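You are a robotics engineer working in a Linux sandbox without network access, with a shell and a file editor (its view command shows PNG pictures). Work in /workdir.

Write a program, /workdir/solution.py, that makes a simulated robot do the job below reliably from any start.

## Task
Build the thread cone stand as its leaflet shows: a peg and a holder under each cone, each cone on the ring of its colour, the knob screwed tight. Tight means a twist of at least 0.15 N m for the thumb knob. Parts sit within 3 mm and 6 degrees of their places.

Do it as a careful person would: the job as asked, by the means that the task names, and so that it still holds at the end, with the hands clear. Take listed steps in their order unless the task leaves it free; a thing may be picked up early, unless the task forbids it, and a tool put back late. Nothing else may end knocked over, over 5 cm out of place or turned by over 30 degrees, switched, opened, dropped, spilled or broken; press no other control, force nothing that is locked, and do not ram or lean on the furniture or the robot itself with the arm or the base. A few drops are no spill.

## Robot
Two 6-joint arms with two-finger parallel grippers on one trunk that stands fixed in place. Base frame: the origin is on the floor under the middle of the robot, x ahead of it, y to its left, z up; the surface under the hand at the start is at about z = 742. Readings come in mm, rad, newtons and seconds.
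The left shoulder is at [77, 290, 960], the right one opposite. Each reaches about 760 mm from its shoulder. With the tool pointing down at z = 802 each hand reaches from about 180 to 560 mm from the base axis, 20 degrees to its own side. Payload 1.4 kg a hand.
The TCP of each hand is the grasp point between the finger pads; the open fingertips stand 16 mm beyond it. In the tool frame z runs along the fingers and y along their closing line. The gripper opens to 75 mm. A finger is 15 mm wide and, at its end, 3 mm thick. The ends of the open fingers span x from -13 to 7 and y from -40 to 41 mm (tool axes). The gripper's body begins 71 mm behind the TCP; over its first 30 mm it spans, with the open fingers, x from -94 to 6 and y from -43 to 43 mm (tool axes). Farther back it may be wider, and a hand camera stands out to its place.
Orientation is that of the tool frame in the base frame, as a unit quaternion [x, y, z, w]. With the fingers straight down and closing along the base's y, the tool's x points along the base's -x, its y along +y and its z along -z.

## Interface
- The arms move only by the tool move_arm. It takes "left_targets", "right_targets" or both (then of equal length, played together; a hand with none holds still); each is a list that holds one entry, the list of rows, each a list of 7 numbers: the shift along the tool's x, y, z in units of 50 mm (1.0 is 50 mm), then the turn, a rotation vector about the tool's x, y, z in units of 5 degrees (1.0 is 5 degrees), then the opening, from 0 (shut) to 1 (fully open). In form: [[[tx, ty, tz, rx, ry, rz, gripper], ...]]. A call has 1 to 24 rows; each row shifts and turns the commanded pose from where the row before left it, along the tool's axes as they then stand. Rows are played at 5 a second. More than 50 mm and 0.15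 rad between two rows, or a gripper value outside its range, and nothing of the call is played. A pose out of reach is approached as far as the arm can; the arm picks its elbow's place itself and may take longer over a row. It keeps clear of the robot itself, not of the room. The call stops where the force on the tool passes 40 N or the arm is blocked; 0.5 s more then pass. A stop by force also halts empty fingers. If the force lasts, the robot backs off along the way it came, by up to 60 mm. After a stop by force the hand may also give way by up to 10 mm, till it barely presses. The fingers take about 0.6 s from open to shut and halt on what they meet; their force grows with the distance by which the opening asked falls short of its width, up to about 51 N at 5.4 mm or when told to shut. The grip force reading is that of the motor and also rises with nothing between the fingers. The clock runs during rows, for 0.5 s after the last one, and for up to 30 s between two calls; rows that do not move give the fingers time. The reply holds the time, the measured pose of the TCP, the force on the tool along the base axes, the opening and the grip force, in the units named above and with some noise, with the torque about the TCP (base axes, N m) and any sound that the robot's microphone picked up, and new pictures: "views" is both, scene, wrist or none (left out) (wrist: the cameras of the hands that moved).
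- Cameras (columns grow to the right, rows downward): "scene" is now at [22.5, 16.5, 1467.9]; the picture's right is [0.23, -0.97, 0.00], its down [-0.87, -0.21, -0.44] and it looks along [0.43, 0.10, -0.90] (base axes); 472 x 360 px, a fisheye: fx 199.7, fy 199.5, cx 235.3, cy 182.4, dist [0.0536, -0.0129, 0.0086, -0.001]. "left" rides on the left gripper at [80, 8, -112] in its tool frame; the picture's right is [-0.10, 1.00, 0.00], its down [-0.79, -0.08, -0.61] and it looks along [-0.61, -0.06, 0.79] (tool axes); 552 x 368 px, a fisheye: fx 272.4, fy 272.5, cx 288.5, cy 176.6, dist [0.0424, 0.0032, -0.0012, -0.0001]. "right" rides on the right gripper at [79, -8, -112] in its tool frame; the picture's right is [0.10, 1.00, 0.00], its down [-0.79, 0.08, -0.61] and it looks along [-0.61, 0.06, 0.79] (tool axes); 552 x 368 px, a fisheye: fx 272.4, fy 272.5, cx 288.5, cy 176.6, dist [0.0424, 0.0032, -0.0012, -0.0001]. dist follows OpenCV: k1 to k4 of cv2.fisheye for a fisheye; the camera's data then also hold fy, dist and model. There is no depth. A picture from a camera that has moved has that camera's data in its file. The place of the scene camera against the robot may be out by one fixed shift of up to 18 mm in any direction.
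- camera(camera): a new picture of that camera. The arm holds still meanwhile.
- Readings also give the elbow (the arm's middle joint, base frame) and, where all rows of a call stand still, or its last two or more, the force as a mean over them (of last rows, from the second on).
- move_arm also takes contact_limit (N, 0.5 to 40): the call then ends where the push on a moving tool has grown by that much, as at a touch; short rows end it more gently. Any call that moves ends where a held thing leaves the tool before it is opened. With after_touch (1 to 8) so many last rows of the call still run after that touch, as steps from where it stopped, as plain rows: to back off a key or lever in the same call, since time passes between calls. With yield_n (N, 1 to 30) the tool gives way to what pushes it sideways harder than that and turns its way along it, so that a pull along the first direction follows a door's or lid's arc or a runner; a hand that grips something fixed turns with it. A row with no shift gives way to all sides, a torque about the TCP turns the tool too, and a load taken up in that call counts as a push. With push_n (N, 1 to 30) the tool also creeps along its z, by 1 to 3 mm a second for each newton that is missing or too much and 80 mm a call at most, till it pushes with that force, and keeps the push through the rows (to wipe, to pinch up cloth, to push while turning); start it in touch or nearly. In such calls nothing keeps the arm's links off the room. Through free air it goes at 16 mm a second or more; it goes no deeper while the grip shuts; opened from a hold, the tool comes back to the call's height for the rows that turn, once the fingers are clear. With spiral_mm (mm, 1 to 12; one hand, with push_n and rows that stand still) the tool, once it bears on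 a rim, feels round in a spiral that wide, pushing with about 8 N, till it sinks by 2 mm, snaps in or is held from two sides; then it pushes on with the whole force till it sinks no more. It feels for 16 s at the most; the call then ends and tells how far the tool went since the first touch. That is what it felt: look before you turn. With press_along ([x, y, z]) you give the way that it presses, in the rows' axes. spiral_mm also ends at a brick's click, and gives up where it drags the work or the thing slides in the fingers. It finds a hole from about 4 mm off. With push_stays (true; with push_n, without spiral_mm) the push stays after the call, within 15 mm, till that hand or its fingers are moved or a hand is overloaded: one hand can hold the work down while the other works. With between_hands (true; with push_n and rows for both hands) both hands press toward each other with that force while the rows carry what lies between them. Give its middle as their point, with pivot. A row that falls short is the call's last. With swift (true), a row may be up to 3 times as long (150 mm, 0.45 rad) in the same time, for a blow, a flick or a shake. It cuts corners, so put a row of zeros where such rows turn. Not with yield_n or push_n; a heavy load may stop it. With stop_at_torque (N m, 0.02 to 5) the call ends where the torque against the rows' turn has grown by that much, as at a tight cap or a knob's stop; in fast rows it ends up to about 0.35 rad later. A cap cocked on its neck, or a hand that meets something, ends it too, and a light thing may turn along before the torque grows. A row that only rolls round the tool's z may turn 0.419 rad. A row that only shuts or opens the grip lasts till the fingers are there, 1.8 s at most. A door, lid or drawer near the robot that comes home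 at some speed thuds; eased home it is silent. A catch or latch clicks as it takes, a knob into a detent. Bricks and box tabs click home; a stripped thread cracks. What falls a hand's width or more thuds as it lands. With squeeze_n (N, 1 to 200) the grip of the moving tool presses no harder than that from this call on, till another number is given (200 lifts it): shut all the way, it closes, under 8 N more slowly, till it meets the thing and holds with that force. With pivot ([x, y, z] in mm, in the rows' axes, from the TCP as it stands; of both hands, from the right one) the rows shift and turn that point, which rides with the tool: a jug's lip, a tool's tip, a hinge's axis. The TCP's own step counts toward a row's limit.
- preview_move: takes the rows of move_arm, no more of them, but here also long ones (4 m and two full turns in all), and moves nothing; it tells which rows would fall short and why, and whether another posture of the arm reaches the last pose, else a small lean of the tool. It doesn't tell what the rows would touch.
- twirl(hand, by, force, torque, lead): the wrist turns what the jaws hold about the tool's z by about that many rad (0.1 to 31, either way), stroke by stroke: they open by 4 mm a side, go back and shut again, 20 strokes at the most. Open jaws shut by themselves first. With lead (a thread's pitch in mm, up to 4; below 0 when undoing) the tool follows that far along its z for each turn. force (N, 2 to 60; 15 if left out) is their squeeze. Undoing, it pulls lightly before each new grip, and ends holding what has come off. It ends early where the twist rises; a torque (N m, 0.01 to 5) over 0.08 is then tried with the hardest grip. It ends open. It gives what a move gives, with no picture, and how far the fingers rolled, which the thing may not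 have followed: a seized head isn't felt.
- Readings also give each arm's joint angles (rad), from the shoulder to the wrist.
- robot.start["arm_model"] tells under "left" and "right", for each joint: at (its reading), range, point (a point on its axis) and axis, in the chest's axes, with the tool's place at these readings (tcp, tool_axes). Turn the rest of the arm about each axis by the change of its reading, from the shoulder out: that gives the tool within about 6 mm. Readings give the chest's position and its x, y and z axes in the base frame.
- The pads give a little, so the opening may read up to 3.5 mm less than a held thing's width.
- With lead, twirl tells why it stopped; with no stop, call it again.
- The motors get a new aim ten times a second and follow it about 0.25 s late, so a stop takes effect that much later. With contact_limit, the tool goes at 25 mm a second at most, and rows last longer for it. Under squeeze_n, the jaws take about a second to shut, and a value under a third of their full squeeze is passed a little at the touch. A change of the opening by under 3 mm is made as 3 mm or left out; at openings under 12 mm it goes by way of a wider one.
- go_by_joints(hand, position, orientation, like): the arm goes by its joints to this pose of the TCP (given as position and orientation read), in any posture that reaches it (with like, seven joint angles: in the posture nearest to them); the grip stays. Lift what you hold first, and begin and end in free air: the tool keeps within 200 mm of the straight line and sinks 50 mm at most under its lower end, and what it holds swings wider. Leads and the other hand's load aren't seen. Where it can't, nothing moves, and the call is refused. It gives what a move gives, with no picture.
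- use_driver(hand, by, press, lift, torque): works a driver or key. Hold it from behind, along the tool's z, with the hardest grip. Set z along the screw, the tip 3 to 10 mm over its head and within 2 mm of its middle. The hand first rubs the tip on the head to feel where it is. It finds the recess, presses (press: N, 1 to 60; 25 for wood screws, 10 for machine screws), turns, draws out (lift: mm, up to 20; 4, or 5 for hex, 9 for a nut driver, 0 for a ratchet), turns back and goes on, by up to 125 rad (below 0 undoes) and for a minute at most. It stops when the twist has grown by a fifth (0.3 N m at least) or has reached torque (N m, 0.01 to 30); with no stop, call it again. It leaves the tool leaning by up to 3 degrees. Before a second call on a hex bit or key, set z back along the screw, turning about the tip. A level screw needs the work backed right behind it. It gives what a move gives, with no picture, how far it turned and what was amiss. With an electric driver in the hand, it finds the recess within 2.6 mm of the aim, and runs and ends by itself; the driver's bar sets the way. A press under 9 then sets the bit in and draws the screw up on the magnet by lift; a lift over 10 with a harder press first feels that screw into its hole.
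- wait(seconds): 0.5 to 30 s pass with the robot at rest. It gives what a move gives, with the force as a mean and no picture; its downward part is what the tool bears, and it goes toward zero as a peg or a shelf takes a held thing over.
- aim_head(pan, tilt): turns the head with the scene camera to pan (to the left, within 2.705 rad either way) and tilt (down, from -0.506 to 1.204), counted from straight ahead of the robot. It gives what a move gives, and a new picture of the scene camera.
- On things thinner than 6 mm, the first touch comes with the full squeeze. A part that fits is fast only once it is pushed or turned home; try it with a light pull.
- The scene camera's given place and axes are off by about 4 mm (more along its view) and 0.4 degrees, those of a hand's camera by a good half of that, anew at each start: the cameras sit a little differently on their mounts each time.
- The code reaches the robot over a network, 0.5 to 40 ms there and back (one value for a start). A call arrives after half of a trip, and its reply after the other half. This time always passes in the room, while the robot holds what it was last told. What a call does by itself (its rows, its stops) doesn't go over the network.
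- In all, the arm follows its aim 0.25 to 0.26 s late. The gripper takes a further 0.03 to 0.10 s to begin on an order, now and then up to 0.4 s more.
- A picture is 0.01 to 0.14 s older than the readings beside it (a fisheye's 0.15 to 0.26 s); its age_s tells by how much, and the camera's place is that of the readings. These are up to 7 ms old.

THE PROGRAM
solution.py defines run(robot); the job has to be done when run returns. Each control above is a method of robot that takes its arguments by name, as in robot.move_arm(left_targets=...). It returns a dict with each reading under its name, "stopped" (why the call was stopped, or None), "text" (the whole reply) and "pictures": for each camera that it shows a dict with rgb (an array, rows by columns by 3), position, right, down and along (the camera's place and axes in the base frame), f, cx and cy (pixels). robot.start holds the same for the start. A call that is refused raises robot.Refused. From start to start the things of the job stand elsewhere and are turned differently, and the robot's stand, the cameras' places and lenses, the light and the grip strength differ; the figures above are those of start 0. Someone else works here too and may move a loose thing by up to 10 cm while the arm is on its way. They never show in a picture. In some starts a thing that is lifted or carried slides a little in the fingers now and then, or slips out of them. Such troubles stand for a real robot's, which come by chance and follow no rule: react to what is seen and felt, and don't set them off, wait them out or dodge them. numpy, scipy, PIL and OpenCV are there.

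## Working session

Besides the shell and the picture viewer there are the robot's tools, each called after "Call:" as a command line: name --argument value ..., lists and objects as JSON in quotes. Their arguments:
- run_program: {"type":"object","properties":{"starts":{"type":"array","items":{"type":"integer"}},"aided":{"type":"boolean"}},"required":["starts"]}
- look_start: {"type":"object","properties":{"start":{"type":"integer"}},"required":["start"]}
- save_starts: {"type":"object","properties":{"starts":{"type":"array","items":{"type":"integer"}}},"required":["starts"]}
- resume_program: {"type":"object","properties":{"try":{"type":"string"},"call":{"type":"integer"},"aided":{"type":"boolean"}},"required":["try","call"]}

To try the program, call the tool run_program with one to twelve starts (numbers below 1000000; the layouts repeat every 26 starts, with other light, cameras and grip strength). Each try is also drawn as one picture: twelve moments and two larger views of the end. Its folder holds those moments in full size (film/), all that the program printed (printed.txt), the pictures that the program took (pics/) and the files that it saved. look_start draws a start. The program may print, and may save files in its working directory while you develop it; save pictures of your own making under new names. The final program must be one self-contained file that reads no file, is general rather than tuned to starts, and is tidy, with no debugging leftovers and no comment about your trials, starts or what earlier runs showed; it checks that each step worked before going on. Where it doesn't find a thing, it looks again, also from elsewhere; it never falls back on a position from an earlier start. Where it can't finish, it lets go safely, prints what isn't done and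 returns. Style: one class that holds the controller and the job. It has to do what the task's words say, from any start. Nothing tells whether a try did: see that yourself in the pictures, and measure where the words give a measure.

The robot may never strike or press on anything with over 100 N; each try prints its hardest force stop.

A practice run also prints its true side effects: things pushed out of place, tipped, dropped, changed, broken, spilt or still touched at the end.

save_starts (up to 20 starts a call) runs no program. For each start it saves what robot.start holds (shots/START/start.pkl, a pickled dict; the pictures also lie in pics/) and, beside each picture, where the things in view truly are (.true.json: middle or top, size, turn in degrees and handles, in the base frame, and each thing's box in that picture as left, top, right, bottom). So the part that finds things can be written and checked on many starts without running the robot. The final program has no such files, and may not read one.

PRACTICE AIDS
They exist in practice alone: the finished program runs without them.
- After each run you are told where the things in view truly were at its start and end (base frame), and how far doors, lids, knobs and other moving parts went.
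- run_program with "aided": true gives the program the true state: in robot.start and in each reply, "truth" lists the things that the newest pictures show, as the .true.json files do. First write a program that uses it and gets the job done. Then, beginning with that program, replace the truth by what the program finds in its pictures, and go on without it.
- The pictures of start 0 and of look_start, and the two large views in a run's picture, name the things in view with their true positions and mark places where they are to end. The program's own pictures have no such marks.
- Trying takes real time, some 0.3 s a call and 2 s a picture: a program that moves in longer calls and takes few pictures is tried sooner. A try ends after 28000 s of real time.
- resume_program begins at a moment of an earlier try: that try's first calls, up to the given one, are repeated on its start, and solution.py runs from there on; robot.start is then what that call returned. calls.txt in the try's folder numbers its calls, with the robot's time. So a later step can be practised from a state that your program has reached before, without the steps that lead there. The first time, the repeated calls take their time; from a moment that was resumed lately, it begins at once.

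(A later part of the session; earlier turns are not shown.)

Call:
run_program --starts '[131,155,121,220]' --aided true

```text
start 131: the program ran to its end; ended at 1442 s after 849 calls; force stops 0; side effects: none; picture: runs/054_start131/film.png
truly, at the start (base frame, mm): cone stand base middle [493.0, -108.0, 750.0], turned 0.0 degrees; spool peg middle [536.0, 248.0, 791.0], turned -102.0 degrees; cone holder middle [301.0, 113.0, 751.0], turned -100.0 degrees; red thread cone middle [478.0, -281.0, 794.0], turned 29.0 degrees; spool peg middle [526.0, 199.0, 791.0], turned -102.0 degrees; cone holder middle [274.0, -45.0, 751.0], turned -104.0 degrees; yellow thread cone middle [283.0, -241.0, 794.0], turned 38.0 degrees; spool peg middle [515.0, 150.0, 791.0], turned -102.0 degrees; cone holder middle [275.0, -119.0, 751.0], turned -177.0 degrees; green thread cone middle [489.0, -406.0, 794.0], turned -101.0 degrees; spool peg middle [505.0, 101.0, 791.0], turned -102.0 degrees; cone holder middle [623.0, 80.0, 751.0], turned 85.0 degrees; blue thread cone middle [375.0, -504.0, 794.0], turned -40.0 degrees; square mast middle [495.0, 52.0, 849.0], turned -102.0 degrees; thread guide cross middle [305.0, -378.0, 746.0], turned -180.0 degrees; thumb knob middle [494.0, 318.0, 747.0], turned 69.0 degrees
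truly, at the end (base frame, mm): cone stand base middle [493.0, -108.0, 750.0], turned 1.0 degrees; red thread cone middle [441.0, -159.0, 820.0], turned 70.0 degrees; yellow thread cone middle [546.0, -158.0, 820.0], turned -79.0 degrees; green thread cone middle [545.0, -54.0, 820.0], turned -90.0 degrees; blue thread cone middle [440.0, -57.0, 820.0], turned 76.0 degrees; square mast middle [493.0, -108.0, 851.0], turned -179.0 degrees; thread guide cross middle [493.0, -108.0, 939.0], turned -89.0 degrees; thumb knob middle [493.0, -108.0, 958.0], turned 61.0 degrees
Looking again, because the right arm was stopped: stopped in row 6 (right hand): the held thing left the tool; the commanded pose is now the measured one.
The stand is built.

start 155: the program ran to its end; ended at 1548 s after 912 calls; force stops 0; side effects: none; picture: runs/054_start155/film.png
truly, at the start (base frame, mm): cone stand base middle [457.0, 115.0, 745.0], turned -80.0 degrees; spool peg middle [469.0, 518.0, 786.0], turned -91.0 degrees; cone holder middle [599.0, 425.0, 746.0], turned 120.0 degrees; red thread cone middle [709.0, -243.0, 789.0], turned -117.0 degrees; spool peg middle [469.0, 468.0, 786.0], turned -91.0 degrees; cone holder middle [242.0, 399.0, 746.0], turned -158.0 degrees; yellow thread cone middle [620.0, -34.0, 789.0], turned 95.0 degrees; spool peg middle [468.0, 418.0, 786.0], turned -91.0 degrees; cone holder middle [298.0, 284.0, 746.0], turned 44.0 degrees; green thread cone middle [299.0, 34.0, 789.0], turned 26.0 degrees; spool peg middle [467.0, 368.0, 786.0], turned -91.0 degrees; cone holder middle [300.0, 465.0, 746.0], turned 5.0 degrees; blue thread cone middle [629.0, 114.0, 789.0], turned -87.0 degrees; square mast middle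 [467.0, 318.0, 844.0], turned -91.0 degrees; thread guide cross middle [492.0, -113.0, 741.0], turned -82.0 degrees; thumb knob middle [385.0, 257.0, 742.0], turned -168.0 degrees
truly, at the end (base frame, mm): cone stand base middle [457.0, 115.0, 745.0], turned -80.0 degrees; red thread cone middle [391.0, 164.0, 827.0], turned -124.0 degrees; yellow thread cone middle [399.0, 52.0, 827.0], turned 110.0 degrees; green thread cone middle [518.0, 73.0, 815.0], turned 75.0 degrees; blue thread cone middle [500.0, 176.0, 815.0], turned -133.0 degrees; square mast middle [431.0, 80.0, 767.0], turned -166.0 degrees; thread guide cross middle [472.0, 69.0, 780.0], turned -84.0 degrees; thumb knob middle [385.0, 257.0, 742.0], turned -168.0 degrees
Looking again, because the mast did not go in.
Looking again, because the mast did not go in.
The holder sits no better after several tries, and may not be home.
The holder sits no better after several tries, and may not be home.
Looking again, because the fingers were held up on their way to the yellow cone.
Looking again, because the fingers were held up on their way to the yellow cone.
Looking again, because the fingers were held up on their way to the yellow cone.
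The yellow cone sits no better after several tries, and may not be home.
The red cone sits no better after several tries, and may not be home.
Looking again, because the cross is not at its seat.
Looking again, because the cross can't be brought to its place.
Looking again, because the cross can't be brought to its place.
Looking again, because the cross can't be brought to its place.
Looking again, because the cross can't be brought to its place.
Not in place: cross, knob

start 121: the program ran to its end; ended at 1271 s after 730 calls; force stops 0; side effects: none; picture: runs/054_start121/film.png
truly, at the start (base frame, mm): cone stand base middle [451.0, 32.0, 750.0], turned 168.0 degrees; spool peg middle [642.0, 389.0, 790.0], turned -120.0 degrees; cone holder middle [334.0, 297.0, 751.0], turned 50.0 degrees; red thread cone middle [429.0, -287.0, 794.0], turned 36.0 degrees; spool peg middle [617.0, 346.0, 790.0], turned -120.0 degrees; cone holder middle [438.0, 319.0, 751.0], turned -112.0 degrees; yellow thread cone middle [438.0, -169.0, 794.0], turned -142.0 degrees; spool peg middle [592.0, 302.0, 790.0], turned -120.0 degrees; cone holder middle [609.0, 8.0, 751.0], turned 1.0 degrees; green thread cone middle [571.0, -169.0, 794.0], turned -74.0 degrees; spool peg middle [568.0, 259.0, 790.0], turned -120.0 degrees; cone holder middle [371.0, 199.0, 751.0], turned 104.0 degrees; blue thread cone middle [273.0, -47.0, 794.0], turned 20.0 degrees; square mast middle [543.0, 215.0, 849.0], turned -120.0 degrees; thread guide cross middle [296.0, -216.0, 746.0], turned 81.0 degrees; thumb knob middle [429.0, 443.0, 746.0], turned -119.0 degrees
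truly, at the end (base frame, mm): cone stand base middle [450.0, 33.0, 750.0], turned 168.0 degrees; red thread cone middle [510.0, 72.0, 820.0], turned 4.0 degrees; yellow thread cone middle [410.0, 96.0, 820.0], turned -151.0 degrees; green thread cone middle [387.0, -9.0, 820.0], turned -63.0 degrees; blue thread cone middle [490.0, -30.0, 820.0], turned -160.0 degrees; square mast middle [450.0, 33.0, 851.0], turned -102.0 degrees; thread guide cross middle [450.0, 33.0, 939.0], turned 168.0 degrees; thumb knob middle [450.0, 33.0, 957.0], turned -145.0 degrees
Looking again, because the holder is no longer where it was.
The stand is built.

start 220: the program ran to its end; ended at 1219 s after 724 calls; force stops 0; side effects: none; picture: runs/054_start220/film.png
truly, at the start (base frame, mm): cone stand base middle [501.0, 111.0, 762.0], turned -78.0 degrees; spool peg middle [441.0, 465.0, 802.0], turned -72.0 degrees; cone holder middle [291.0, 157.0, 763.0], turned 40.0 degrees; red thread cone middle [660.0, -137.0, 806.0], turned 64.0 degrees; spool peg middle [456.0, 417.0, 802.0], turned -72.0 degrees; cone holder middle [369.0, 249.0, 763.0], turned -34.0 degrees; yellow thread cone middle [512.0, -46.0, 806.0], turned 28.0 degrees; spool peg middle [471.0, 370.0, 802.0], turned -72.0 degrees; cone holder middle [261.0, 486.0, 763.0], turned 30.0 degrees; green thread cone middle [323.0, 20.0, 806.0], turned -140.0 degrees; spool peg middle [487.0, 322.0, 802.0], turned -72.0 degrees; cone holder middle [493.0, 576.0, 763.0], turned 112.0 degrees; blue thread cone middle [604.0, -41.0, 806.0], turned -179.0 degrees; square mast middle [502.0, 275.0, 861.0], turned -72.0 degrees; thread guide cross middle [388.0, -140.0, 758.0], turned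 51.0 degrees; thumb knob middle [291.0, 299.0, 758.0], turned 28.0 degrees
truly, at the end (base frame, mm): cone stand base middle [500.0, 111.0, 762.0], turned -78.0 degrees; red thread cone middle [437.0, 150.0, 832.0], turned 73.0 degrees; yellow thread cone middle [458.0, 48.0, 832.0], turned 58.0 degrees; green thread cone middle [561.0, 69.0, 832.0], turned -98.0 degrees; blue thread cone middle [540.0, 172.0, 832.0], turned 119.0 degrees; square mast middle [500.0, 111.0, 863.0], turned -78.0 degrees; thread guide cross middle [500.0, 112.0, 951.0], turned 102.0 degrees; thumb knob middle [500.0, 111.0, 969.0], turned 100.0 degrees
The stand is built.
```

```bash
cd /workdir; cat dev/o.py; grep -n -E "=====|TROUBLE|MISSED|SLID|STUCK" runs/054_start155/notes.txt | head -80; grep -h -E "CENTRE|ELSEWHERE" runs/054_*/notes.txt | cut -c1-170
```

```text
# outline of runs: one token per step, with what is unusual
import sys,re,glob
for f in sorted(glob.glob(f'/workdir/runs/{sys.argv[1]}/notes.txt')):
    o=[]
    for l in open(f):
        w=l.split()
        if len(w)<3: continue
        if w[2]=='=====':
            m=re.match(r'(FINISH )?(\w+)( cone)? (\w+) (\S+) (\S+)',' '.join(w[3:])); o.append(f" {w[0]}:{'F' if m[1] else ''}{m[2][:2]}{m[4][0].upper()}{float(m[5]):.0f}"+(f'(sc{float(m[6]):.0f})' if float(m[6])<10 else ''))
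        elif w[2]=='RELAY': o.append(f' {w[0]}:RELAY-{w[3][:3]}')
        elif w[2]=='MISSED': o.append('!')
        elif w[2]=='SLID': o.append('~')
        elif w[2]=='TROUBLE': o.append(f" [{w[0]} {' '.join(w[3:])[:60]}]")
        elif w[2]=='VERIFY':
            m=re.search(r'\[([^]]*)\] (\S+) \S+ true \[([^]]*)\] tilt (\d+)',l)
            if m:
                z=float(m[1].split()[2]); t=[float(x) for x in m[3].split()]
                if abs(z-t[2])>2.5 or float(m[2])<.55: o.append(f'(V{z:.0f}/{t[2]:.0f} s{m[2]})')
        elif w[2]=='inspect':
            m=re.search(r'\[([^]]*)\] (\S+) (\S+)',l)
            if float(m[2])<.55: o.append(f'(I{m[2]})')
        elif w[2]=='REPORT': o+=[' R:'+x for x in w[3:] if 'MISS' in x or re.search(r'\d\d|[89]',x)]
        elif w[2]=='calibrated' and (int(w[3])<7 or float(w[4])>1.2): o.append(f' cal{w[3]}/{w[4]}')
        elif 'Traceback' in l or 'Error' in l: o.append(l)
        elif w[2]=='END':
            for k,v,t in re.findall(r'(\w+)\[([^]]*)\]t(\d+)',l):
                x,y,z=map(int,v.split(',')); r=52 if k in('peg','hold','cone') else 0; e=((abs(x)-r)**2+(abs(y)-r)**2+(z-dict(peg=55.5,hold=40,cone=83,mast=114,cros=202,knob=220.5)[k])**2)**.5
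                if e>2.3 or int(t)>2: o.append(f' END:{k}[{v}]t{t}')
    print(f.split('/')[-2][9:]+''.join(o))
39:  54  104.5 ===== peg left 20.00 40.86 [470.  435.7 748. ] green
64:  88  189.6 ===== peg left 0.00 42.64 [470.7 485.7 748. ] blue
83: 115  232.2 ===== peg left 10.00 45.85 [471.3 535.5 748. ] yellow
103: 141  275.7 ===== peg left -10.00 38.14 [469.5 385.4 748. ] red
128: 174  329.2 ===== mast left 20.00 44.33 [469.4 335.6 748. ] None
133: 184  344.6 SLID [15.7 33.1 27.7]
138: 190  353.1 MISSED
139: 192  355.2 SLID [33.6 31.7 42.7]
147: 198  367.9 MISSED
148: 200  369.6 SLID [30.8 43.3 26.4]
154: 205  378.1 MISSED
160: 213  389.1 MISSED
166: 221  400.3 MISSED
172: 229  411.4 MISSED
173: 230  413.1 TROUBLE the mast did not go in
181: 251  453.0 MISSED
187: 258  463.2 MISSED
193: 266  474.3 MISSED
199: 273  484.5 MISSED
205: 280  494.7 MISSED
211: 289  506.8 MISSED
217: 296  517.0 MISSED
223: 303  527.1 MISSED
224: 304  528.9 TROUBLE the mast did not go in
232: 326  568.9 MISSED
243: 341  587.7 ===== holder left -10.00 27.44 [244.4 418.1 742. ] green
264: 369  633.3 ===== holder left 45.00 36.08 [601.6 444.5 742. ] blue
283: 395  679.4 ===== holder right 45.00 41.18 [299.7 300.9 742. ] yellow
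306: 428  734.9 ===== FINISH holder right 35.00 22.81
318: 442  753.7 ===== FINISH holder right 35.00 22.80
330: 455  771.5 ===== FINISH holder right 35.00 22.81
343: 471  791.5 ===== holder left 40.00 39.38 [302.6 484.2 742. ] red
368: 502  844.6 ===== FINISH holder left 35.00 21.99
380: 515  862.5 ===== FINISH holder left 35.00 21.99
392: 528  880.8 ===== FINISH holder left 35.00 21.99
405: 541  898.2 ===== green cone left 20.00 40.53 [302.1  49.3 742. ] green
419: 569  933.5 ===== blue cone left 45.00 37.54 [631.9 131.8 742. ] blue
424: 581  952.0 SLID [32.2 59.1 58.4]
434: 600  971.4 ===== yellow cone right 40.00 43.69 [623.7 -18.8 742. ] yellow
449: 627 1014.3 ===== FINISH yellow cone left 10.00 30.77
453: 633 1030.6 TROUBLE the fingers were held up on their way to the yellow cone
456: 654 1067.4 ===== FINISH yellow cone left 10.00 30.76
460: 660 1085.4 TROUBLE the fingers were held up on their way to the yellow cone
463: 681 1122.4 ===== FINISH yellow cone left 10.00 30.76
467: 687 1139.4 TROUBLE the fingers were held up on their way to the yellow cone
471: 708 1176.0 ===== red cone right 60.00 37.94 [ 713.1 -224.8  742. ] red
486: 734 1214.6 ===== FINISH red cone left 35.00 28.21
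499: 757 1254.4 ===== FINISH red cone left 35.00 28.23
512: 776 1279.1 ===== FINISH red cone left 35.00 28.23
525: 794 1301.4 ===== cross right 45.00 39.74 [494.  -97.3 742. ] None
542: 822 1346.0 ===== FINISH cross left 20.00 29.32
545: 826 1356.9 TROUBLE the cross is not at its seat
551: 847 1395.2 TROUBLE the cross can't be brought to its place
554: 868 1462.3 TROUBLE the cross can't be brought to its place
557: 889 1501.1 TROUBLE the cross can't be brought to its place
560: 910 1540.7 TROUBLE the cross can't be brought to its place
 393  697.8 ELSEWHERE 103 0.44 20.00
 396  705.3 CENTRE red cone 0.50 [1.  1.7 0.1] 0.94 1.00 true [-0.1 -1.  -0. ] tilt 0 base [450.0, 33.0, 750.0] 168.0
 415  729.3 ELSEWHERE 99 0.44 20.00
 417  734.0 CENTRE red cone 0.50 [-0.6 -1.4  0.6] 0.85 1.00 true [ 1.4  1.4 -0. ] tilt 0 base [450.0, 33.0, 750.0] 168.0
 447  780.9 CENTRE blue cone 0.50 [-0.3 -1.4  0.3] 0.86 1.00 true [-0.2  1.3 -0. ] tilt 0 base [450.0, 33.0, 750.0] 168.0
 476  826.3 CENTRE yellow cone 0.50 [ 0.   0.3 -0.2] 0.72 0.79 true [ 0.2 -1.3 -0. ] tilt 0 base [450.0, 33.0, 750.0] 168.0
 507  870.4 CENTRE green cone 0.50 [-1.1 -1.2 -0.6] 0.81 0.78 true [ 0.9  2.2 -0. ] tilt 0 base [450.0, 33.0, 750.0] 168.0
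 373  659.5 CENTRE yellow cone 0.50 [0.2 2.6 0.8] 0.82 1.00 true [-0.9  1.1  0. ] tilt 0 base [493.0, -108.0, 750.0] 1.0
 393  683.7 ELSEWHERE 98 0.44 20.00
 395  688.3 CENTRE yellow cone 0.50 [0.2 1.7 0.5] 0.89 1.00 true [0.1 1.1 0. ] tilt 0 base [493.0, -108.0, 750.0] 1.0
 420  721.8 CENTRE red cone 0.50 [ 0.   1.4 -0.2] 0.79 0.77 true [-0.9  1.9  0. ] tilt 0 base [493.0, -108.0, 750.0] 1.0
 445  757.0 CENTRE blue cone 0.50 [-0.2 -0.4  0.2] 0.75 1.00 true [-0.1 -0.1  0. ] tilt 0 base [493.0, -108.0, 750.0] 1.0
 525  890.9 ELSEWHERE 34 0.07 45.00
 527  893.8 CENTRE green cone 2.50 [-1.  -2.7  0.2] 0.75 0.63 true [0.9 0.1 0. ] tilt 0 base [493.0, -108.0, 750.0] 1.0
 547  916.0 ELSEWHERE 34 0.07 45.00
 549  918.7 CENTRE green cone 2.50 [-1.  -1.5  0.1] 0.72 0.62 true [0.9 1.1 0. ] tilt 0 base [493.0, -108.0, 750.0] 1.0
 569  933.5 CENTRE green cone 0.50 [ 1.2 -0.2  0.2] 0.84 1.00 true [-0.   0.8  0. ] tilt 0 base [457.0, 115.0, 745.0] -80.0
 600  971.4 CENTRE blue cone 0.50 [ 0.5  0.7 -0. ] 0.73 0.71 true [-0.6  0.9  0. ] tilt 0 base [457.0, 115.0, 745.0] -80.0
 374  653.4 CENTRE blue cone 0.50 [ 0.5 -0.5  0.8] 0.82 0.73 true [ 0.6 -0.2  0. ] tilt 0 base [500.0, 111.0, 762.0] -78.0
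 408  700.2 CENTRE yellow cone 0.50 [-1.2 -0.8 -0.3] 0.81 0.78 true [ 0.9 -2.2  0. ] tilt 0 base [500.0, 111.0, 762.0] -78.0
 440  741.5 ELSEWHERE 18 0.00 65.00
 442  743.3 CENTRE green cone 2.50 [-2.3  0.  -0.7] 0.62 0.51 true [ 1.8 -1.1  0. ] tilt 0 base [500.0, 111.0, 762.0] -78.0
 471  781.1 ELSEWHERE 39 0.06 40.00
 473  784.1 CENTRE red cone 2.50 [-0.3 -1.7 -0.1] 0.73 0.67 true [ 0.8 -1.5  0. ] tilt 0 base [500.0, 111.0, 762.0] -78.0
```

View /workdir/runs/054_start155/film.png

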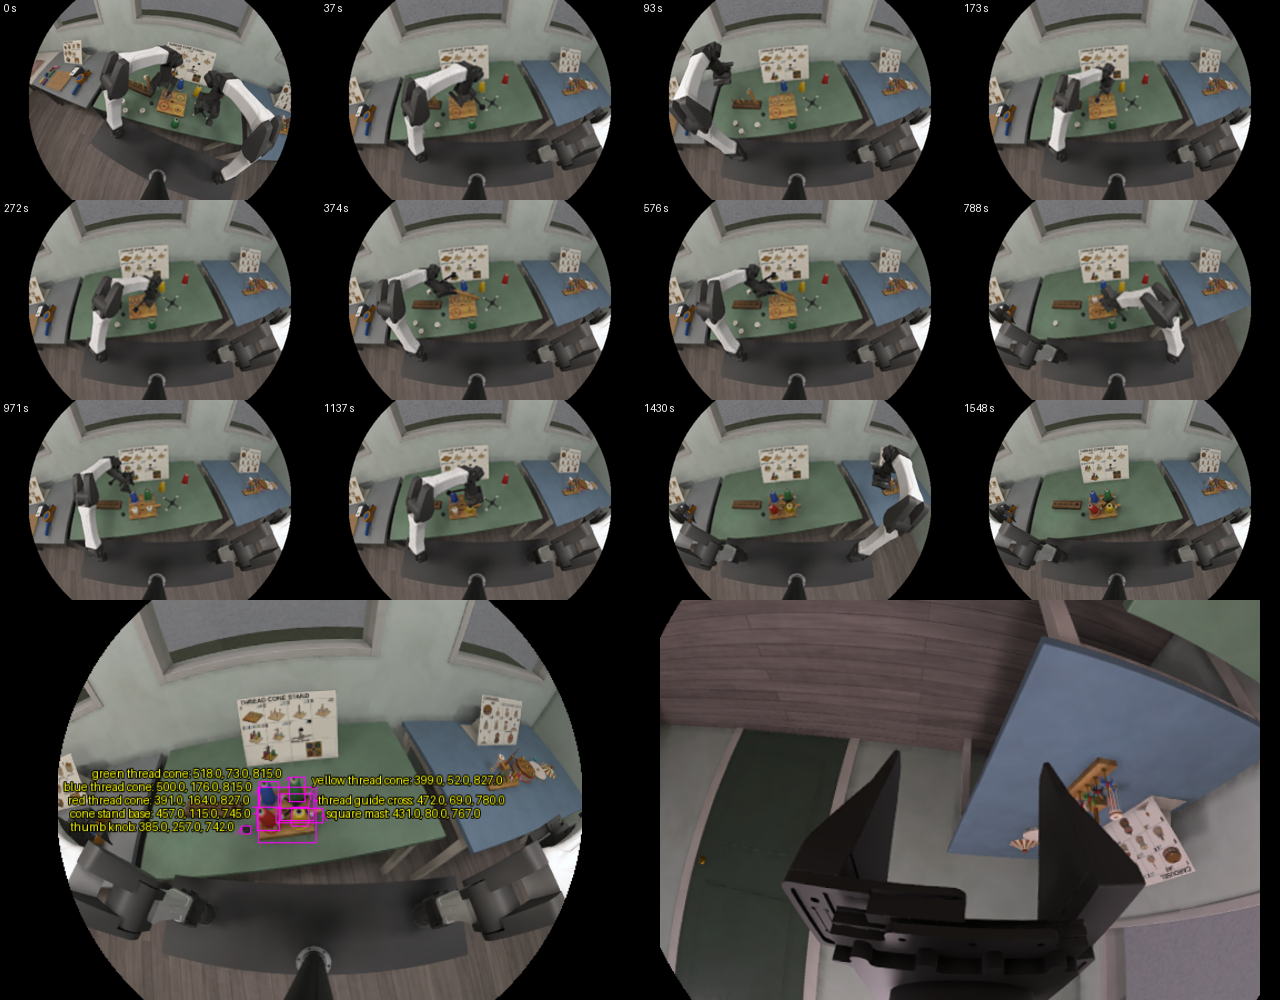

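```bash
cd /workdir; sed -n 128,243p runs/054_start155/notes.txt | cut -c1-200; ls runs/054_start155/pics | sed -n 36,75p | tr '\n' ' '; cat dev/mont.py
```

```text
 174  329.2 ===== mast left 20.00 44.33 [469.4 335.6 748. ] None
 176  332.6 inspect [-1.  -0.2 -1.5] 0.81 0.86 err [ 0.9 -0.9 -2.6] tilt 0.0/0
 180  338.9 gripped [-1.3  0.  -0.3] 17.10 56.90
 182  340.8 hold [-0.5 -0.3 -0.1] [ 0.   0.1 -0.1] 0.67 1.00 err [ 1.1 -0.9 27.4] tilt 1.0/1 -> [ 0.6 -1.2 27.3] tilt 1.1/1 gap 17.10
 182  340.8 bring mast 31.71 [ 1.   0.2 -0. ]
 184  344.6 SLID [15.7 33.1 27.7]
 184  344.6 hold [ -0.4   0.2 -10.3] [-0.1  0.2 -0.1] 0.72 1.00 err [ 2.3 -1.3 27.1] tilt 0.6/1 -> [ 1.6 -1.4 16.8] tilt 0.7/1 gap 17.10
 184  344.6 bring mast 31.70 [ 1.   0.2 -0. ]
 186  347.8 hold [-0.8 -0.2  0.8] [ 0.2  0.4 -0.2] 0.65 1.00 err [ 1.4 -2.  16.8] tilt 0.8/1 -> [ 0.2 -2.2 17.6] tilt 1.2/1 gap 17.10
 186  347.8 base 0.46 0.40 [ 2.1 -1.2  0.2] [-0.   0.   0.1]
 190  353.1 MISSED
 192  355.2 SLID [33.6 31.7 42.7]
 192  355.2 hold [-3.1  0.1 -4.9] [  0.2 -45.4   0.1] 0.80 1.00 err [-2.6 -1.3 18.3] tilt 1.0/1 -> [38.7  6.4 31.1] tilt 44.6/1 gap 17.10
 192  355.2 bring mast 28.99 [-0.2  1.   0. ]
 194  360.2 hold [-0.   0.1  0.1] [ 0.2  0.  -0. ] 0.77 1.00 err [-8.9 48.4 -4.9] tilt 0.9/42 -> [-9.2 48.3 -4.8] tilt 1.0/42 gap 17.10
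 194  360.2 base 0.73 0.70 [-0.2 -1.   0.9] [ 0.   0.1 -0.2]
 196  364.0    hover [-5.5 -1.3  4.8] rot [-6.8 -1.4  0.1] F [-0.4, 0.1, -0.7] T [0.04, 0.01, -0.01]
 197  365.9    touch [  5.9   9.3 -13.3] rot [-4.8  1.   0.2] F [4.2, 0.0, -0.7] T [-0.01, 0.04, -0.07]
 198  367.9    upright [ 12.2  10.7 -17.5] rot [1.6 2.1 0.5] F [-4.7, 1.5, -1.1] T [0.04, -0.04, -0.03]
 198  367.9 MISSED
 200  369.6 SLID [30.8 43.3 26.4]
 200  369.6 hold [ 0.8  0.4 -4.6] [ 0.3  0.8 -0. ] 0.76 1.00 err [-9.3 49.  -5.1] tilt 1.1/42 -> [-10.   48.8  -9.7] tilt 0.9/42 gap 17.10
 200  369.6 base 0.72 0.71 [-0.5 -1.   1.1] [-0.   0.1 -0. ]
 203  374.4    hover [-5.   1.1  4.6] rot [-7.  -1.2  0.3] F [0.3, 0.4, 0.2] T [0.05, -0.01, -0.02]
 204  376.1    touch [  7.8   7.7 -14.2] rot [-4.6  0.7  0.3] F [-1.5, 0.8, 0.7] T [0.05, -0.01, 0.0]
 205  378.1    upright [ 13.5  10.9 -18.7] rot [1.9 2.3 0.1] F [-0.9, 0.0, -1.1] T [0.04, -0.01, -0.04]
 205  378.1 MISSED
 207  379.8 hold [-0. -0.  0.] [0.3 0.1 0. ] 0.69 1.00 err [-8.9 50.2 -9.9] tilt 1.2/41 -> [-9.2 50.1 -9.8] tilt 1.4/41 gap 17.10
 207  379.8 base 0.72 0.71 [0.1 1.  0.6] [-0.   0.1  0.1]
 211  385.5    hover [-6.5 -0.4  6.3] rot [-6.9 -1.2 -0. ] F [-0.4, -0.6, 0.7] T [0.09, 0.03, 0.01]
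 212  387.2    touch [  8.5  11.9 -14.9] rot [-4.8  1.1  0.4] F [-1.4, 0.3, -0.4] T [0.0, -0.03, 0.0]
 213  389.1    upright [ 13.9  10.5 -19.5] rot [1.7 2.3 0.4] F [-0.8, -0.2, -0.4] T [0.0, 0.02, -0.01]
 213  389.1 MISSED
 215  390.9 hold [-0. -0.  0.] [ 0.2  0.1 -0. ] 0.76 1.00 err [-10.   48.4  -9. ] tilt 1.1/41 -> [-10.2  48.2  -9. ] tilt 1.2/41 gap 17.10
 215  390.9 base 0.72 0.71 [-0.  -0.7  0.7] [-0.   0.  -0.1]
 219  396.6    hover [-3.6  1.7  4.2] rot [-6.7 -1.  -0.2] F [-2.1, -0.6, -1.2] T [0.0, -0.03, 0.01]
 220  398.4    touch [  6.6   7.6 -12.8] rot [-4.8  0.3  0.3] F [-1.5, -0.2, -1.2] T [-0.02, 0.01, -0.03]
 221  400.3    upright [ 12.7  10.5 -17.3] rot [1.7 2.1 0.1] F [-2.8, 0.5, -1.0] T [-0.01, -0.03, -0.02]
 221  400.3 MISSED
 223  402.0 hold [-0.  -0.1  0. ] [ 0.2  0.  -0. ] 0.76 1.00 err [-9.8 49.  -8.6] tilt 1.2/41 -> [-9.9 48.9 -8.6] tilt 1.3/41 gap 17.10
 223  402.0 base 0.72 0.71 [-0.2 -0.3  0.9] [0. 0. 0.]
 227  407.7    hover [-4.6 -2.5  4.1] rot [-6.7 -1.8 -0. ] F [0.4, 0.2, -0.6] T [0.06, 0.02, 0.01]
 228  409.5    touch [  5.   10.6 -11.5] rot [-5.1  1.   0.5] F [0.8, 1.2, 0.2] T [0.02, 0.03, -0.02]
 229  411.4    upright [ 13.3  14.  -18.6] rot [1.6 2.7 0.3] F [-1.7, 0.1, -0.8] T [0.02, 0.0, 0.0]
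 229  411.4 MISSED
 230  413.1 TROUBLE the mast did not go in
 242  433.8 REPORT co2 co2 co3 co2 cr2 ho1 ho5 ho2 ho2 kn2
 242  433.8 bring mast 28.70 [-0.2  1.   0. ]
 244  442.7 hold [-0.   0.1  0. ] [0.1 0.  0. ] 0.76 1.00 err [-8.8 50.8 -8.6] tilt 0.9/41 -> [-8.9 50.7 -8.6] tilt 0.9/41 gap 17.10
 244  442.7 base 0.72 0.71 [0.7 1.6 0.8] [0.  0.1 0.1]
 249  449.3    hover [-5.2 -0.2  5.3] rot [-6.9 -1.3  0.2] F [-2.1, -1.4, -0.2] T [0.02, -0.02, 0.0]
 250  451.1    touch [  8.8   6.8 -12. ] rot [-4.7  0.6  0.1] F [-0.4, -0.4, 0.3] T [0.02, 0.01, 0.03]
 251  453.0    upright [ 15.3  10.1 -17.2] rot [2.1 2.4 0.1] F [1.3, -0.2, 0.7] T [0.02, 0.01, -0.01]
 251  453.0 MISSED
 253  454.7 hold [-0.8  0.1 -0.1] [0.1 0.  0. ] 0.75 1.00 err [-10.4  45.5  -6. ] tilt 1.3/38 -> [-10.4  44.7  -6.2] tilt 1.4/38 gap 17.10
 253  454.7 base 0.72 0.71 [-0.6 -1.6  1.1] [ 0.   0.1 -0.2]
 256  459.5    hover [-5.1 -1.2  5.2] rot [-6.6 -1.3 -0.1] F [-2.4, -0.2, -0.9] T [0.02, 0.01, 0.01]
 257  461.3    touch [  7.6   7.2 -11.1] rot [-5.2  0.6  0.3] F [-0.3, -0.6, 0.5] T [0.02, 0.02, -0.04]
 258  463.2    upright [ 14.5  10.  -17.6] rot [1.4 2.2 0.3] F [0.5, 0.3, 0.1] T [0.01, 0.02, 0.0]
 258  463.2 MISSED
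 260  464.9 hold [-0.  -0.  -0.1] [0.  0.1 0. ] 0.75 1.00 err [-10.2  46.3  -6.5] tilt 1.3/38 -> [-10.2  46.2  -6.6] tilt 1.3/38 gap 17.10
 260  464.9 base 0.73 0.72 [0.1 0.1 0.5] [ 0.   0.  -0.1]
 264  470.6    hover [-4.3  0.4  4.3] rot [-6.8 -1.   0.2] F [-0.9, 0.3, -0.5] T [0.04, 0.02, -0.02]
 265  472.4    touch [  9.2   6.  -13.7] rot [-4.3  0.5  0.4] F [-0.4, 0.8, 0.3] T [-0.01, 0.0, 0.0]
 266  474.3    upright [ 15.1   8.8 -18.8] rot [1.9 1.9 0.8] F [-2.5, 0.9, 0.6] T [-0.01, 0.01, -0.02]
 266  474.3 MISSED
 268  476.1 hold [-0.  -0.1 -0. ] [ 0.   0.1 -0. ] 0.75 1.00 err [-9.  45.7 -5.9] tilt 1.4/38 -> [-9.  45.6 -5.9] tilt 1.3/38 gap 17.10
 268  476.1 base 0.73 0.71 [0.3 0.2 0.8] [0.  0.  0.1]
 271  480.8    hover [-5.  -0.6  5.7] rot [-7.1 -1.5 -0. ] F [-0.1, -0.2, 0.4] T [0.06, 0.02, 0.0]
 272  482.6    touch [  6.2   8.8 -13.1] rot [-4.8  0.7  0.4] F [0.6, -1.0, -0.3] T [-0.02, 0.01, -0.09]
 273  484.5    upright [ 13.6  14.2 -18.3] rot [1.9 2.8 0. ] F [-2.3, 0.3, -1.1] T [0.01, -0.03, 0.0]
 273  484.5 MISSED
 275  486.3 hold [ 0.1  0.1 -0.1] [ 0.  -0.1  0. ] 0.76 1.00 err [-9.5 46.9 -5.7] tilt 1.3/38 -> [-9.7 47.  -5.8] tilt 1.4/38 gap 17.10
 275  486.3 base 0.73 0.72 [0.  0.7 0.8] [0.  0.1 0.1]
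 278  491.0    hover [-4.9 -1.2  5.5] rot [-6.7 -1.6 -0. ] F [0.5, 0.4, 0.1] T [0.06, 0.01, -0.03]
 279  492.8    touch [  7.7   5.8 -10.2] rot [-4.9  0.5  0.3] F [0.3, 1.2, -0.3] T [0.02, 0.0, 0.05]
 280  494.7    upright [ 13.   11.2 -15.3] rot [1.3 2.2 0.2] F [-1.1, 0.5, -1.0] T [0.01, -0.03, -0.02]
 280  494.7 MISSED
 282  496.4 hold [-0.   0.  -0.1] [0.1 0.1 0. ] 0.75 1.00 err [-10.3  45.1  -6.6] tilt 1.2/38 -> [-10.4  44.9  -6.7] tilt 1.2/38 gap 17.10
 282  496.4 base 0.73 0.72 [-0.2 -0.9  0.9] [-0.   0.  -0.1]
 287  503.1    hover [-4.5  0.5  5. ] rot [-6.6 -1.2  0.1] F [0.8, 1.1, -0.5] T [0.02, 0.04, -0.02]
 288  504.8    touch [  8.8  10.7 -14.4] rot [-4.9  1.1  0.2] F [-5.7, -0.9, -0.6] T [0.01, -0.01, 0.06]
 289  506.8    upright [ 15.3  10.4 -18.2] rot [1.6 2.2 0.2] F [-2.4, 0.4, -0.6] T [-0.01, -0.02, -0.02]
 289  506.8 MISSED
 291  508.5 hold [ 0.1 -0.  -0.1] [-0.  -0.1  0. ] 0.76 1.00 err [-9.  47.6 -6.6] tilt 1.2/38 -> [-9.  47.8 -6.7] tilt 1.2/38 gap 17.10
 291  508.5 base 0.73 0.72 [1.  1.6 1. ] [-0.   0.   0.3]
 294  513.3    hover [-4.5 -1.   5.2] rot [-6.7 -1.5  0.2] F [1.1, -1.0, -0.4] T [0.07, -0.01, 0.0]
 295  515.0    touch [  8.3   9.6 -11.3] rot [-5.   0.6  0.2] F [0.9, 0.8, 0.2] T [0.02, 0.02, 0.0]
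 296  517.0    upright [ 14.1  11.5 -16.1] rot [1.7 2.3 0.1] F [-1.4, -0.3, -1.3] T [-0.02, -0.02, 0.0]
 296  517.0 MISSED
 298  518.7 hold [-0.1 -0.1 -0. ] [ 0.  0. -0.] 0.74 1.00 err [-10.7  44.4  -6.7] tilt 1.2/38 -> [-10.6  44.2  -6.7] tilt 1.2/38 gap 17.10
 298  518.7 base 0.71 0.72 [-0.9 -0.9  0.8] [ 0.   0.1 -0.2]
 301  523.5    hover [-4.5  0.   5.2] rot [-6.9 -1.4 -0.1] F [-0.4, -0.1, -0.7] T [0.05, 0.02, 0.01]
 302  525.2    touch [  7.8   6.2 -12.4] rot [-4.6  0.4  0.2] F [0.4, -0.2, -0.1] T [-0.01, 0.02, -0.01]
 303  527.1    upright [ 14.9  10.8 -16.9] rot [2.  2.2 0.4] F [-0.8, 0.7, 0.0] T [0.01, 0.02, 0.02]
 303  527.1 MISSED
 304  528.9 TROUBLE the mast did not go in
 316  549.2 REPORT co1 co2 co2 co2 cr2 ho2 ho3 ho2 ho2 kn2
 316  549.2 bring mast 28.77 [-0.2  1.   0. ]
 318  557.7 hold [ 0.7 -0.   0.1] [ 0.1  0.  -0.1] 0.76 1.00 err [-8.7 42.4 -2.8] tilt 0.6/34 -> [-8.9 43.  -2.7] tilt 0.7/34 gap 17.10
 318  557.7 base 0.72 0.71 [0.1 1.  0.5] [ 0.   0.  -0.1]
 324  565.2    hover [-4.6  1.2  4.3] rot [-6.8 -0.9 -0. ] F [1.9, -0.4, -1.2] T [0.0, 0.0, -0.03]
 325  566.9    touch [  8.2   6.6 -10.5] rot [-4.7  0.1  0.3] F [2.5, -1.1, 0.0] T [-0.02, 0.05, 0.01]
 326  568.9    upright [ 11.2   5.1 -11.3] rot [1.4 0.9 0.1] F [-1.5, 0.7, -0.1] T [-0.02, 0.01, -0.02]
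 326  568.9 MISSED
 328  570.6 hold [-1.1 -0.1 -0.1] [ 0. -0. -0.] 0.77 1.00 err [-9.9 39.2 -0.1] tilt 1.3/32 -> [-9.6 38.2 -0.2] tilt 1.3/32 gap 17.10
 328  570.6 base 0.73 0.72 [-0.9 -1.1  1. ] [-0.   0.1 -0.1]
 332  576.3    hover [-4.2  1.6  4.3] rot [-6.6 -1.   0. ] F [-1.3, 0.5, -0.3] T [0.0, -0.01, -0.01]
 333  578.0    touch [  8.6   7.5 -13.3] rot [-4.7  0.7  0.4] F [-0.6, -0.5, -0.3] T [-0.04, 0.0, 0.02]
 334  580.0    upright [  7.1   5.4 -10.4] rot [0.7 1.2 0.4] F [-2.4, 1.5, 1.7] T [-0.07, 0.02, -0.02]
 335  582.1    push 10 [-22.2  25.9 -20.1] rot [4.3 4.1 1. ] F [3.6, -0.4, 1.8] T [-0.17, -0.05, -0.04]
 336  583.2    eased [-27.9  31.1 -29.5] rot [0.8 1.2 0.1] F [4.3, 0.1, -1.6] T [-0.02, 0.1, 0.02]
 341  587.7 base 0.85 0.86 [0.3 0.3 0.6] [ 0.   0.  -0.1]
 341  587.7 VERIFY mast 0.00 [ 0.3  0.  -0.2] 0.43 1.00 true [ 30.4 -34.8 -79. ] tilt 90 base [457.0, 115.0, 745.0] -80.0
 341  587.7 MARK
 341  587.7 ===== holder left -10.00 27.44 [244.4 418.1 742. ] green
041_right.png 045_right.json 045_right.png 047_right.json 047_right.png 050_right.json 050_right.png 052_right.json 052_right.png 054_right.json 054_right.png 059_left.json 059_left.png 061_left.json 061_left.png 064_left.json 064_left.png 066_left.json 066_left.png 068_left.json 068_left.png 071_left.json 071_left.png 078_left.json 078_left.png 080_left.json 080_left.png 106_left.json 106_left.png 108_left.json 108_left.png 111_left.json 111_left.png 117_left.json 117_left.png 120_left.json 120_left.png 137_left.json 137_left.png 139_left.json import sys,cv2,glob,numpy as np,os
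run=sys.argv[1]; cols=int(sys.argv[2]); sc=float(sys.argv[3]); ims=[]
for n in sys.argv[4:]:
    f=glob.glob(f'/workdir/runs/{run}/pics/{int(n):03d}_*.png')[0]
    im=cv2.imread(f); im=((im/255.)**.7*255).astype('uint8'); im=cv2.resize(im,None,fx=sc,fy=sc,interpolation=cv2.INTER_CUBIC)
    cv2.putText(im,os.path.basename(f),(3,14),0,.5,(0,255,255)); ims.append(im)
while len(ims)%cols: ims.append(ims[0]*0)
cv2.imwrite('/workdir/v/a.png',np.vstack([np.hstack(ims[i:i+cols]) for i in range(0,len(ims),cols)]))
```

```bash
cd /workdir; cat src/b_parts.py
```

```text
# ---------------------------------------------------------------------------------------------------- the things

def solid(tint, frame, half, corners, slope=None):
    """A convex piece of a thing: its faces and edges for the cameras, its half sizes for keeping clear."""
    corners = carry(frame, corners)
    hull = ConvexHull(corners)
    normals = hull.equations[:, :3]
    edges = np.array([[*np.delete(hull.simplices[a], k), a, b] for a, others in enumerate(hull.neighbors)
                      for k, b in enumerate(others) if a < b and normals[a] @ normals[b] < 0.9999])
    return Record(tint=tint, frame=frame, half=np.array(half), slope=slope, corners=corners, ends=corners[edges[:, :2]],
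                  sides=hull.equations[edges[:, 2:]], faces=np.unique(hull.equations.round(5), axis=0), flat=False)


def drum(tint, *profile, at=(0, 0), facets=32):
    """A round piece; its profile is given as (height, radius) from the foot up."""
    heights, radii = np.transpose(profile)
    middle, ring = (heights[0] + heights[-1]) / 2, turn(Z, np.arange(facets) * 2 * np.pi / facets)[:, :3, 0]
    corners = np.vstack([radius * ring + (height - middle) * Z for height, radius in profile])
    slope = (np.diff(radii) / np.diff(heights))[np.diff(heights).argmax()]
    radius = (radii - slope * (heights - middle)).max()
    return solid(tint, shift([*at, middle]), [radius, radius, heights[-1] - middle], corners, slope)


def slab(tint, low, high, length, width=None, angle=0.0, at=(0, 0), lean=0.0):
    half = np.array([length, width or length, high - low]) / 2
    corners = np.array([(x, y, z) for x in (-1, 1) for y in (-1, 1) for z in (-1, 1)]) * half
    return solid(tint, shift([*at, low + half[2]]) @ turn(Z, angle) @ turn(Y, lean), half, corners)


def disc(tint, height, radius):
    """A round face or the mouth of a hole, which shows only from above."""
    piece = drum(tint, (height - 10, radius), (height, radius))
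    rim = (piece.sides[..., 2] > 0.9).any(1)
    piece.ends, piece.sides, piece.flat = piece.ends[rim], piece.sides[rim], True
    piece.sides[piece.sides[..., 2] < 0.9] *= [100, 100, 0, 1e6]
    return piece


def edge_marks(pieces, end_weight):
    """Short steps along all edges of a shape: middle, step, the two faces that meet there, weight, piece's number."""
    spacing = np.ptp(pieces[0].corners, axis=0).max() ** 0.5 / 2.5
    marks, top = [], max([piece.corners[:, 2].max() for piece in pieces if piece.tint], default=0)
    for number, piece in enumerate(pieces):
        for (a, b), sides in zip(piece.ends, piece.sides):
            count = int(np.linalg.norm(b - a) / spacing) + 1 if piece.tint else 0
            weight = end_weight if np.isclose((a[2] + b[2]) / 2, [0, top]).any() else 1
            marks += [(a + (k + 0.5) * (b - a) / count, (b - a) / count, sides, weight, number) for k in range(count)]
    return [np.array(values) for values in zip(*marks)]


def distance(piece, points):
    """How far points, given in a piece's own frame, lie outside it."""
    beyond = np.abs(points) - piece.half
    if piece.slope is not None:
        radius = piece.half[0] + piece.slope * np.clip(points[..., 2], -piece.half[2], piece.half[2])
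        beyond = np.stack([np.hypot(points[..., 0], points[..., 1]) - radius, beyond[..., 2]], -1)
    return np.linalg.norm(np.maximum(beyond, 0), axis=-1) + np.minimum(beyond.max(-1), 0)


RINGS = {"blue": (-52, 52), "green": (52, 52), "red": (-52, -52), "yellow": (52, -52)}
RING_RADIUS, BASE_TOP = 33.62, 26.0
RACK_SLOTS, RACK_FLOOR = (-100, -50, 0, 50, 100), 6.0
PEG_FOOT, MAST_FOOT, MAST_SHOULDER, TENON_TOP, MAST_LENGTH = 8.0, 8.0, 185.0, 202.0, 212.0

SHAPES = {
    "base": [slab("wood", 0, BASE_TOP, 200)],
    "rack": [slab("brown", 0, 26, 255, 70)],
    "leaflet": [slab("white", -17, 282, 4, 420, at=(-25, 0), lean=0.49)],
    "peg": [drum("dowel", (0, 5), (95, 5))],
    "mast": [slab("wood", 0, MAST_SHOULDER, 18), slab("wood", MAST_SHOULDER, TENON_TOP, 12),
             drum(None, (TENON_TOP, 3), (MAST_LENGTH, 3))],
    "holder": [drum("white", (0, 21.6), (8, 21.7), (28, 18.8)), disc("white", 28, 18.5), disc("shadow", 28, 5.6)],
    "cone": [drum("thread", (7.8, 28.0), (11, 28.9), (94, 20.3), (103.5, 18)),
             drum("white", (103.5, 12.2), (114, 10.6))],
    "cross": [slab("black", 0, 18, 27.8)]
             + [slab("black", 0, 6, 47, 8, np.arctan2(y, x), at=(0.59 * x, 0.59 * y)) for x, y in RINGS.values()]
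             + [drum("white", (0, 7.3), (8, 7.3), at=at, facets=16) for at in RINGS.values()],
    "knob": [drum("black", (3.5, 14.6), (17, 14.6), (19, 10)), drum(None, (0, 8), (3.5, 8))],
    "clutter": [slab(None, 0, 110, 2000)],
    "trunk": [slab(None, 810, 850, 250, 880, at=(38, 0)), drum(None, (860, 40), (1520, 40), at=(-35, 0))],
}
# A rod's short ends weigh more than its sides, since they alone tell how it lies lengthwise.
EDGE_MARKS = {kind: edge_marks(pieces, 4 if kind == "peg" else 1) for kind, pieces in SHAPES.items()}
HELD_MARKS = {**EDGE_MARKS, "mast": edge_marks(SHAPES["mast"], 6)}
SHOULDER = drum(None, (-100, 72), (45, 72))


def hand_pieces(gap):
    """The fingers and the gripper's body as its own camera sees them, in the tool's frame."""
    levels = [(16, (-4, 6), 2), (-22, (-38, 7), 14), (-58, (-95, 7), 30)]
    fingers = [[(x, side * (gap / 2 + y), z) for z, xs, thick in levels for x in xs for y in (0, thick)]
               for side in (-1, 1)]
    return [solid(None, np.eye(4), 0, corners) for corners in fingers] + [slab(None, -140, -60, 100, 80, at=(-44, 0))]


def column(radius, low, high, count):
    return [(0, 0, z, radius) for z in np.linspace(low, high, count)]


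def hold(at, beyond, width, play=24):
    """A place to grip a part: its height on the axis, how far beyond the TCP it lies, and the part's width there."""
    return Record(at=at, beyond=beyond, width=width, gap=width + play)


# For each kind of part:
#   height         its length
#   holds          where it is gripped to be fitted; then other places, for getting it out of where it has fallen
#   sides          how many ways round it can be gripped and set down (a round part counts as many)
#   rests          the angles, in degrees from upright, at which it can lie on a table
#   squeeze        the grip force
#   onto           the fitted part that it is aimed at, where that can stand a little off its place
#   foot           its foot's height in the finished stand
#   entry          how far above that place it meets what it goes into or onto
#   clear          how far above that place it is free of all that
#   lean, drag     the lean with which its rim is hooked in, and the way it is then drawn along the lean
#   wobble         how far what takes it can be drawn along with it
#   sink           how far it sinks below its entry at the least, once it is in
#   push           the force that sends it home
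#   balls          balls that fill it, for keeping it clear while it is carried
KINDS = {
    "peg": Record(
        height=95, holds=[hold(73, 0, 10), hold(47, 6, 10, 14), hold(15, 6, 10, 14)],
        sides=24, rests=[0, 90], squeeze=200, onto=None, foot=PEG_FOOT,
        entry=18, clear=18, lean=0.22, drag=5.5, wobble=0, sink=8, push=30,
        balls=column(6, 6, 89, 9)),
    "mast": Record(
        height=212, holds=[hold(160, 0, 18), hold(100, 6, 18, 16), hold(35, 6, 18, 16)],
        sides=4, rests=[0, 90], squeeze=200, onto=None, foot=MAST_FOOT,
        entry=18, clear=18, lean=0.12, drag=5.0, wobble=0, sink=8, push=15,
        balls=column(13, 12, 200, 12)),
    "holder": Record(
        height=28, holds=[hold(16.5, 6, 42), hold(16.5, 9, 42, 14)],
        sides=24, rests=[0, 97, 180], squeeze=200, onto="peg", foot=BASE_TOP,
        entry=77, clear=77, lean=0.22, drag=-3.0, wobble=4, sink=8, push=10,
        balls=column(24, 16, 16, 1)),
    "cone": Record(
        height=114, holds=[hold(85, 0, 43), hold(93, 8, 41, 14), hold(55, 4, 50, 16), hold(22, 4, 56, 16)],
        sides=24, rests=[0, 96], squeeze=20, onto=None, foot=BASE_TOP,
        entry=28, clear=77, lean=0.0, drag=0.0, wobble=4, sink=8, push=10,
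        balls=column(33, 22, 22, 1) + column(28, 50, 90, 3)),
    "cross": Record(
        height=18, holds=[hold(16, 8, 28)],
        sides=4, rests=[0, 180], squeeze=200, onto="mast", foot=MAST_FOOT + MAST_SHOULDER,
        entry=17, clear=27, lean=0.12, drag=-0.5, wobble=6, sink=8, push=10,
        balls=column(16, 12, 12, 1) + [(x * k, y * k, 9, 9) for x, y in RINGS.values() for k in (0.4, 0.6, 0.8, 1)]),
    "knob": Record(
        height=19, holds=[hold(13, 8, 30), hold(13, 9, 30, 14)],
        sides=24, rests=[0, 90, 180], squeeze=200, onto="cross", foot=MAST_FOOT + MAST_SHOULDER + 18,
        entry=9, clear=9, lean=0.22, drag=-1.5, wobble=6, sink=1.3, push=5,
        balls=column(16, 12, 12, 1)),
}
RODS = ("peg", "mast")
STIFF = 0.11  # the twist's reading, in N m, when the knob has come down
TIGHT = 0.33  # the reading at which it is tight, whatever the joints' friction adds
GENTLE_GRIP = 7  # with this the fingers shut slowly, and roll a lying part to their middle
LIGHT_GRIP = 10  # with this the fingers slip round the knob when it has come down
MAST_PLAY = 0.04  # tightening the knob turns the mast this far in its socket
MOST_MISHAPS, MOST_RELAYS = 10, 6
TILTS = np.radians([-20, -10, 0, 10, 20, 30, 35, 40, 45, 50, 60, 65])  # of the tool against a part's axis
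ANY_TILTS = np.r_[TILTS, np.radians([75, 90, 105, 120, 135, 150, -50, -70, -90, -110, -132])]
STEEP = 0.65  # a tool that tilts by more than this can't push hard
DRAGS = [0.8, 1.2, 1.6, 2.0, 2.2, 2.2, 2.2, 2.2]
NEAR_MISSES = [(0, 0), (-2, 0), (0, 1.5), (0, -1.5), (3, 0), (-5, 0), (0, 3), (0, -3)]  # along the drag, and across it
MOST_LAG = 16  # an aim that has to lie this far under its target is pressing on something
ROOMY, TRAVEL_ROOM, LEAST_ROOM = 30.0, 22.0, 5.0


def on_table(points, margin=0):
    """Whether the points lie over the part of the table that the arms can work on."""
    return (np.abs(points[..., 0] - 460) < 340 + margin) & (np.abs(points[..., 1]) < 640 + margin)


def usual_hold(part):
    return KINDS[part.kind].holds[0]


def hover_height(part):
    """How far the hand rises from its grip till the fingertips are well over the part's top."""
    return KINDS[part.kind].height - usual_hold(part).at - usual_hold(part).beyond + 40


def grip_poses(part, tilts=TILTS, place=None):
    """The tool's poses in a part's frame, for each tilt against the part's axis and each way round."""
    sides, place = KINDS[part.kind].sides, place or usual_hold(part)
    rounds = turn(Z, np.arange(sides) * 2 * np.pi / sides)
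    return rounds @ (shift(place.at * Z) @ turn(Y, np.pi - tilts) @ shift(-place.beyond * Z))[:, None]


def stroke(possible):
    """The first and the number of the longest run of possible ways round, going clockwise."""
    runs = [np.argmin(np.r_[np.roll(possible[::-1], first + 1), False]) for first in range(len(possible))]
    return np.argmax(runs), max(runs)


def new_thing(kind, pose=None, colour=None, marks=EDGE_MARKS):
    """The pose is None while a thing is missing. A started part has a seat, and stands proud of it till home."""
    return Record(kind=kind, colour=colour, pieces=SHAPES[kind], marks=marks[kind], pose=pose,
                  seat=None, proud=0.0, home=False, tries=0, relays=0, failed_grips=[])


def corners(thing):
    return np.vstack([piece.corners for piece in thing.pieces] + [0 * Z])


def middle(thing):
    return carry(thing.pose, (corners(thing).min(0) + corners(thing).max(0)) / 2)


def lowest(thing, pose):
    return carry(pose, corners(thing))[:, 2].min()


def leeway(thing):
    """How far off a first guess of a thing's place may be."""
    return np.ptp(thing.pieces[0].corners, axis=0).max() ** 0.5


def room_at(points, things):
    """How far the points lie outside the nearest of the things."""
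    return np.min([distance(piece, carry(inverse(thing.pose @ piece.frame), points))
                   for thing in things for piece in thing.pieces], 0)


def footprint(things):
    """The convex area of the table that lies among these things, or behind them."""
    points = np.vstack([carry(thing.pose, corners(thing)) for thing in things])
    return ConvexHull(np.vstack([points, points + 300 * X])[:, :2])


def room_in(area, points):
    """How far the points lie inside the area, seen from above."""
    return -(points[..., :2] @ area.equations[:, :2].T + area.equations[:, 2]).max(-1)


def room_by_readings(arm, q):
    """The room between hand and trunk as the robot reckons it to keep clear: by its readings, with open fingers."""
    balls = hand_balls(FULL_GAP)[:-1]
    middles = carry(tool_at(arm.given, q - misread(arm, q)), balls[:, :3])
    return (room_at(middles, [new_thing("trunk", np.eye(4))]) - balls[:, 3]).min(1) - 4


def resting_poses(thing, fallen):
    """The ways in which a thing can rest on a floor, with its middle over the origin."""
    for tip in KINDS[thing.kind].rests if fallen else [0]:
        points = carry(turn(Y, np.radians(tip)), corners(thing))
        yield shift(-np.r_[(points.min(0) + points.max(0))[:2] / 2, points[:, 2].min()]) @ turn(Y, np.radians(tip))


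def name(part):
    return f"{part.colour} cone" if part.colour else part.kind
```

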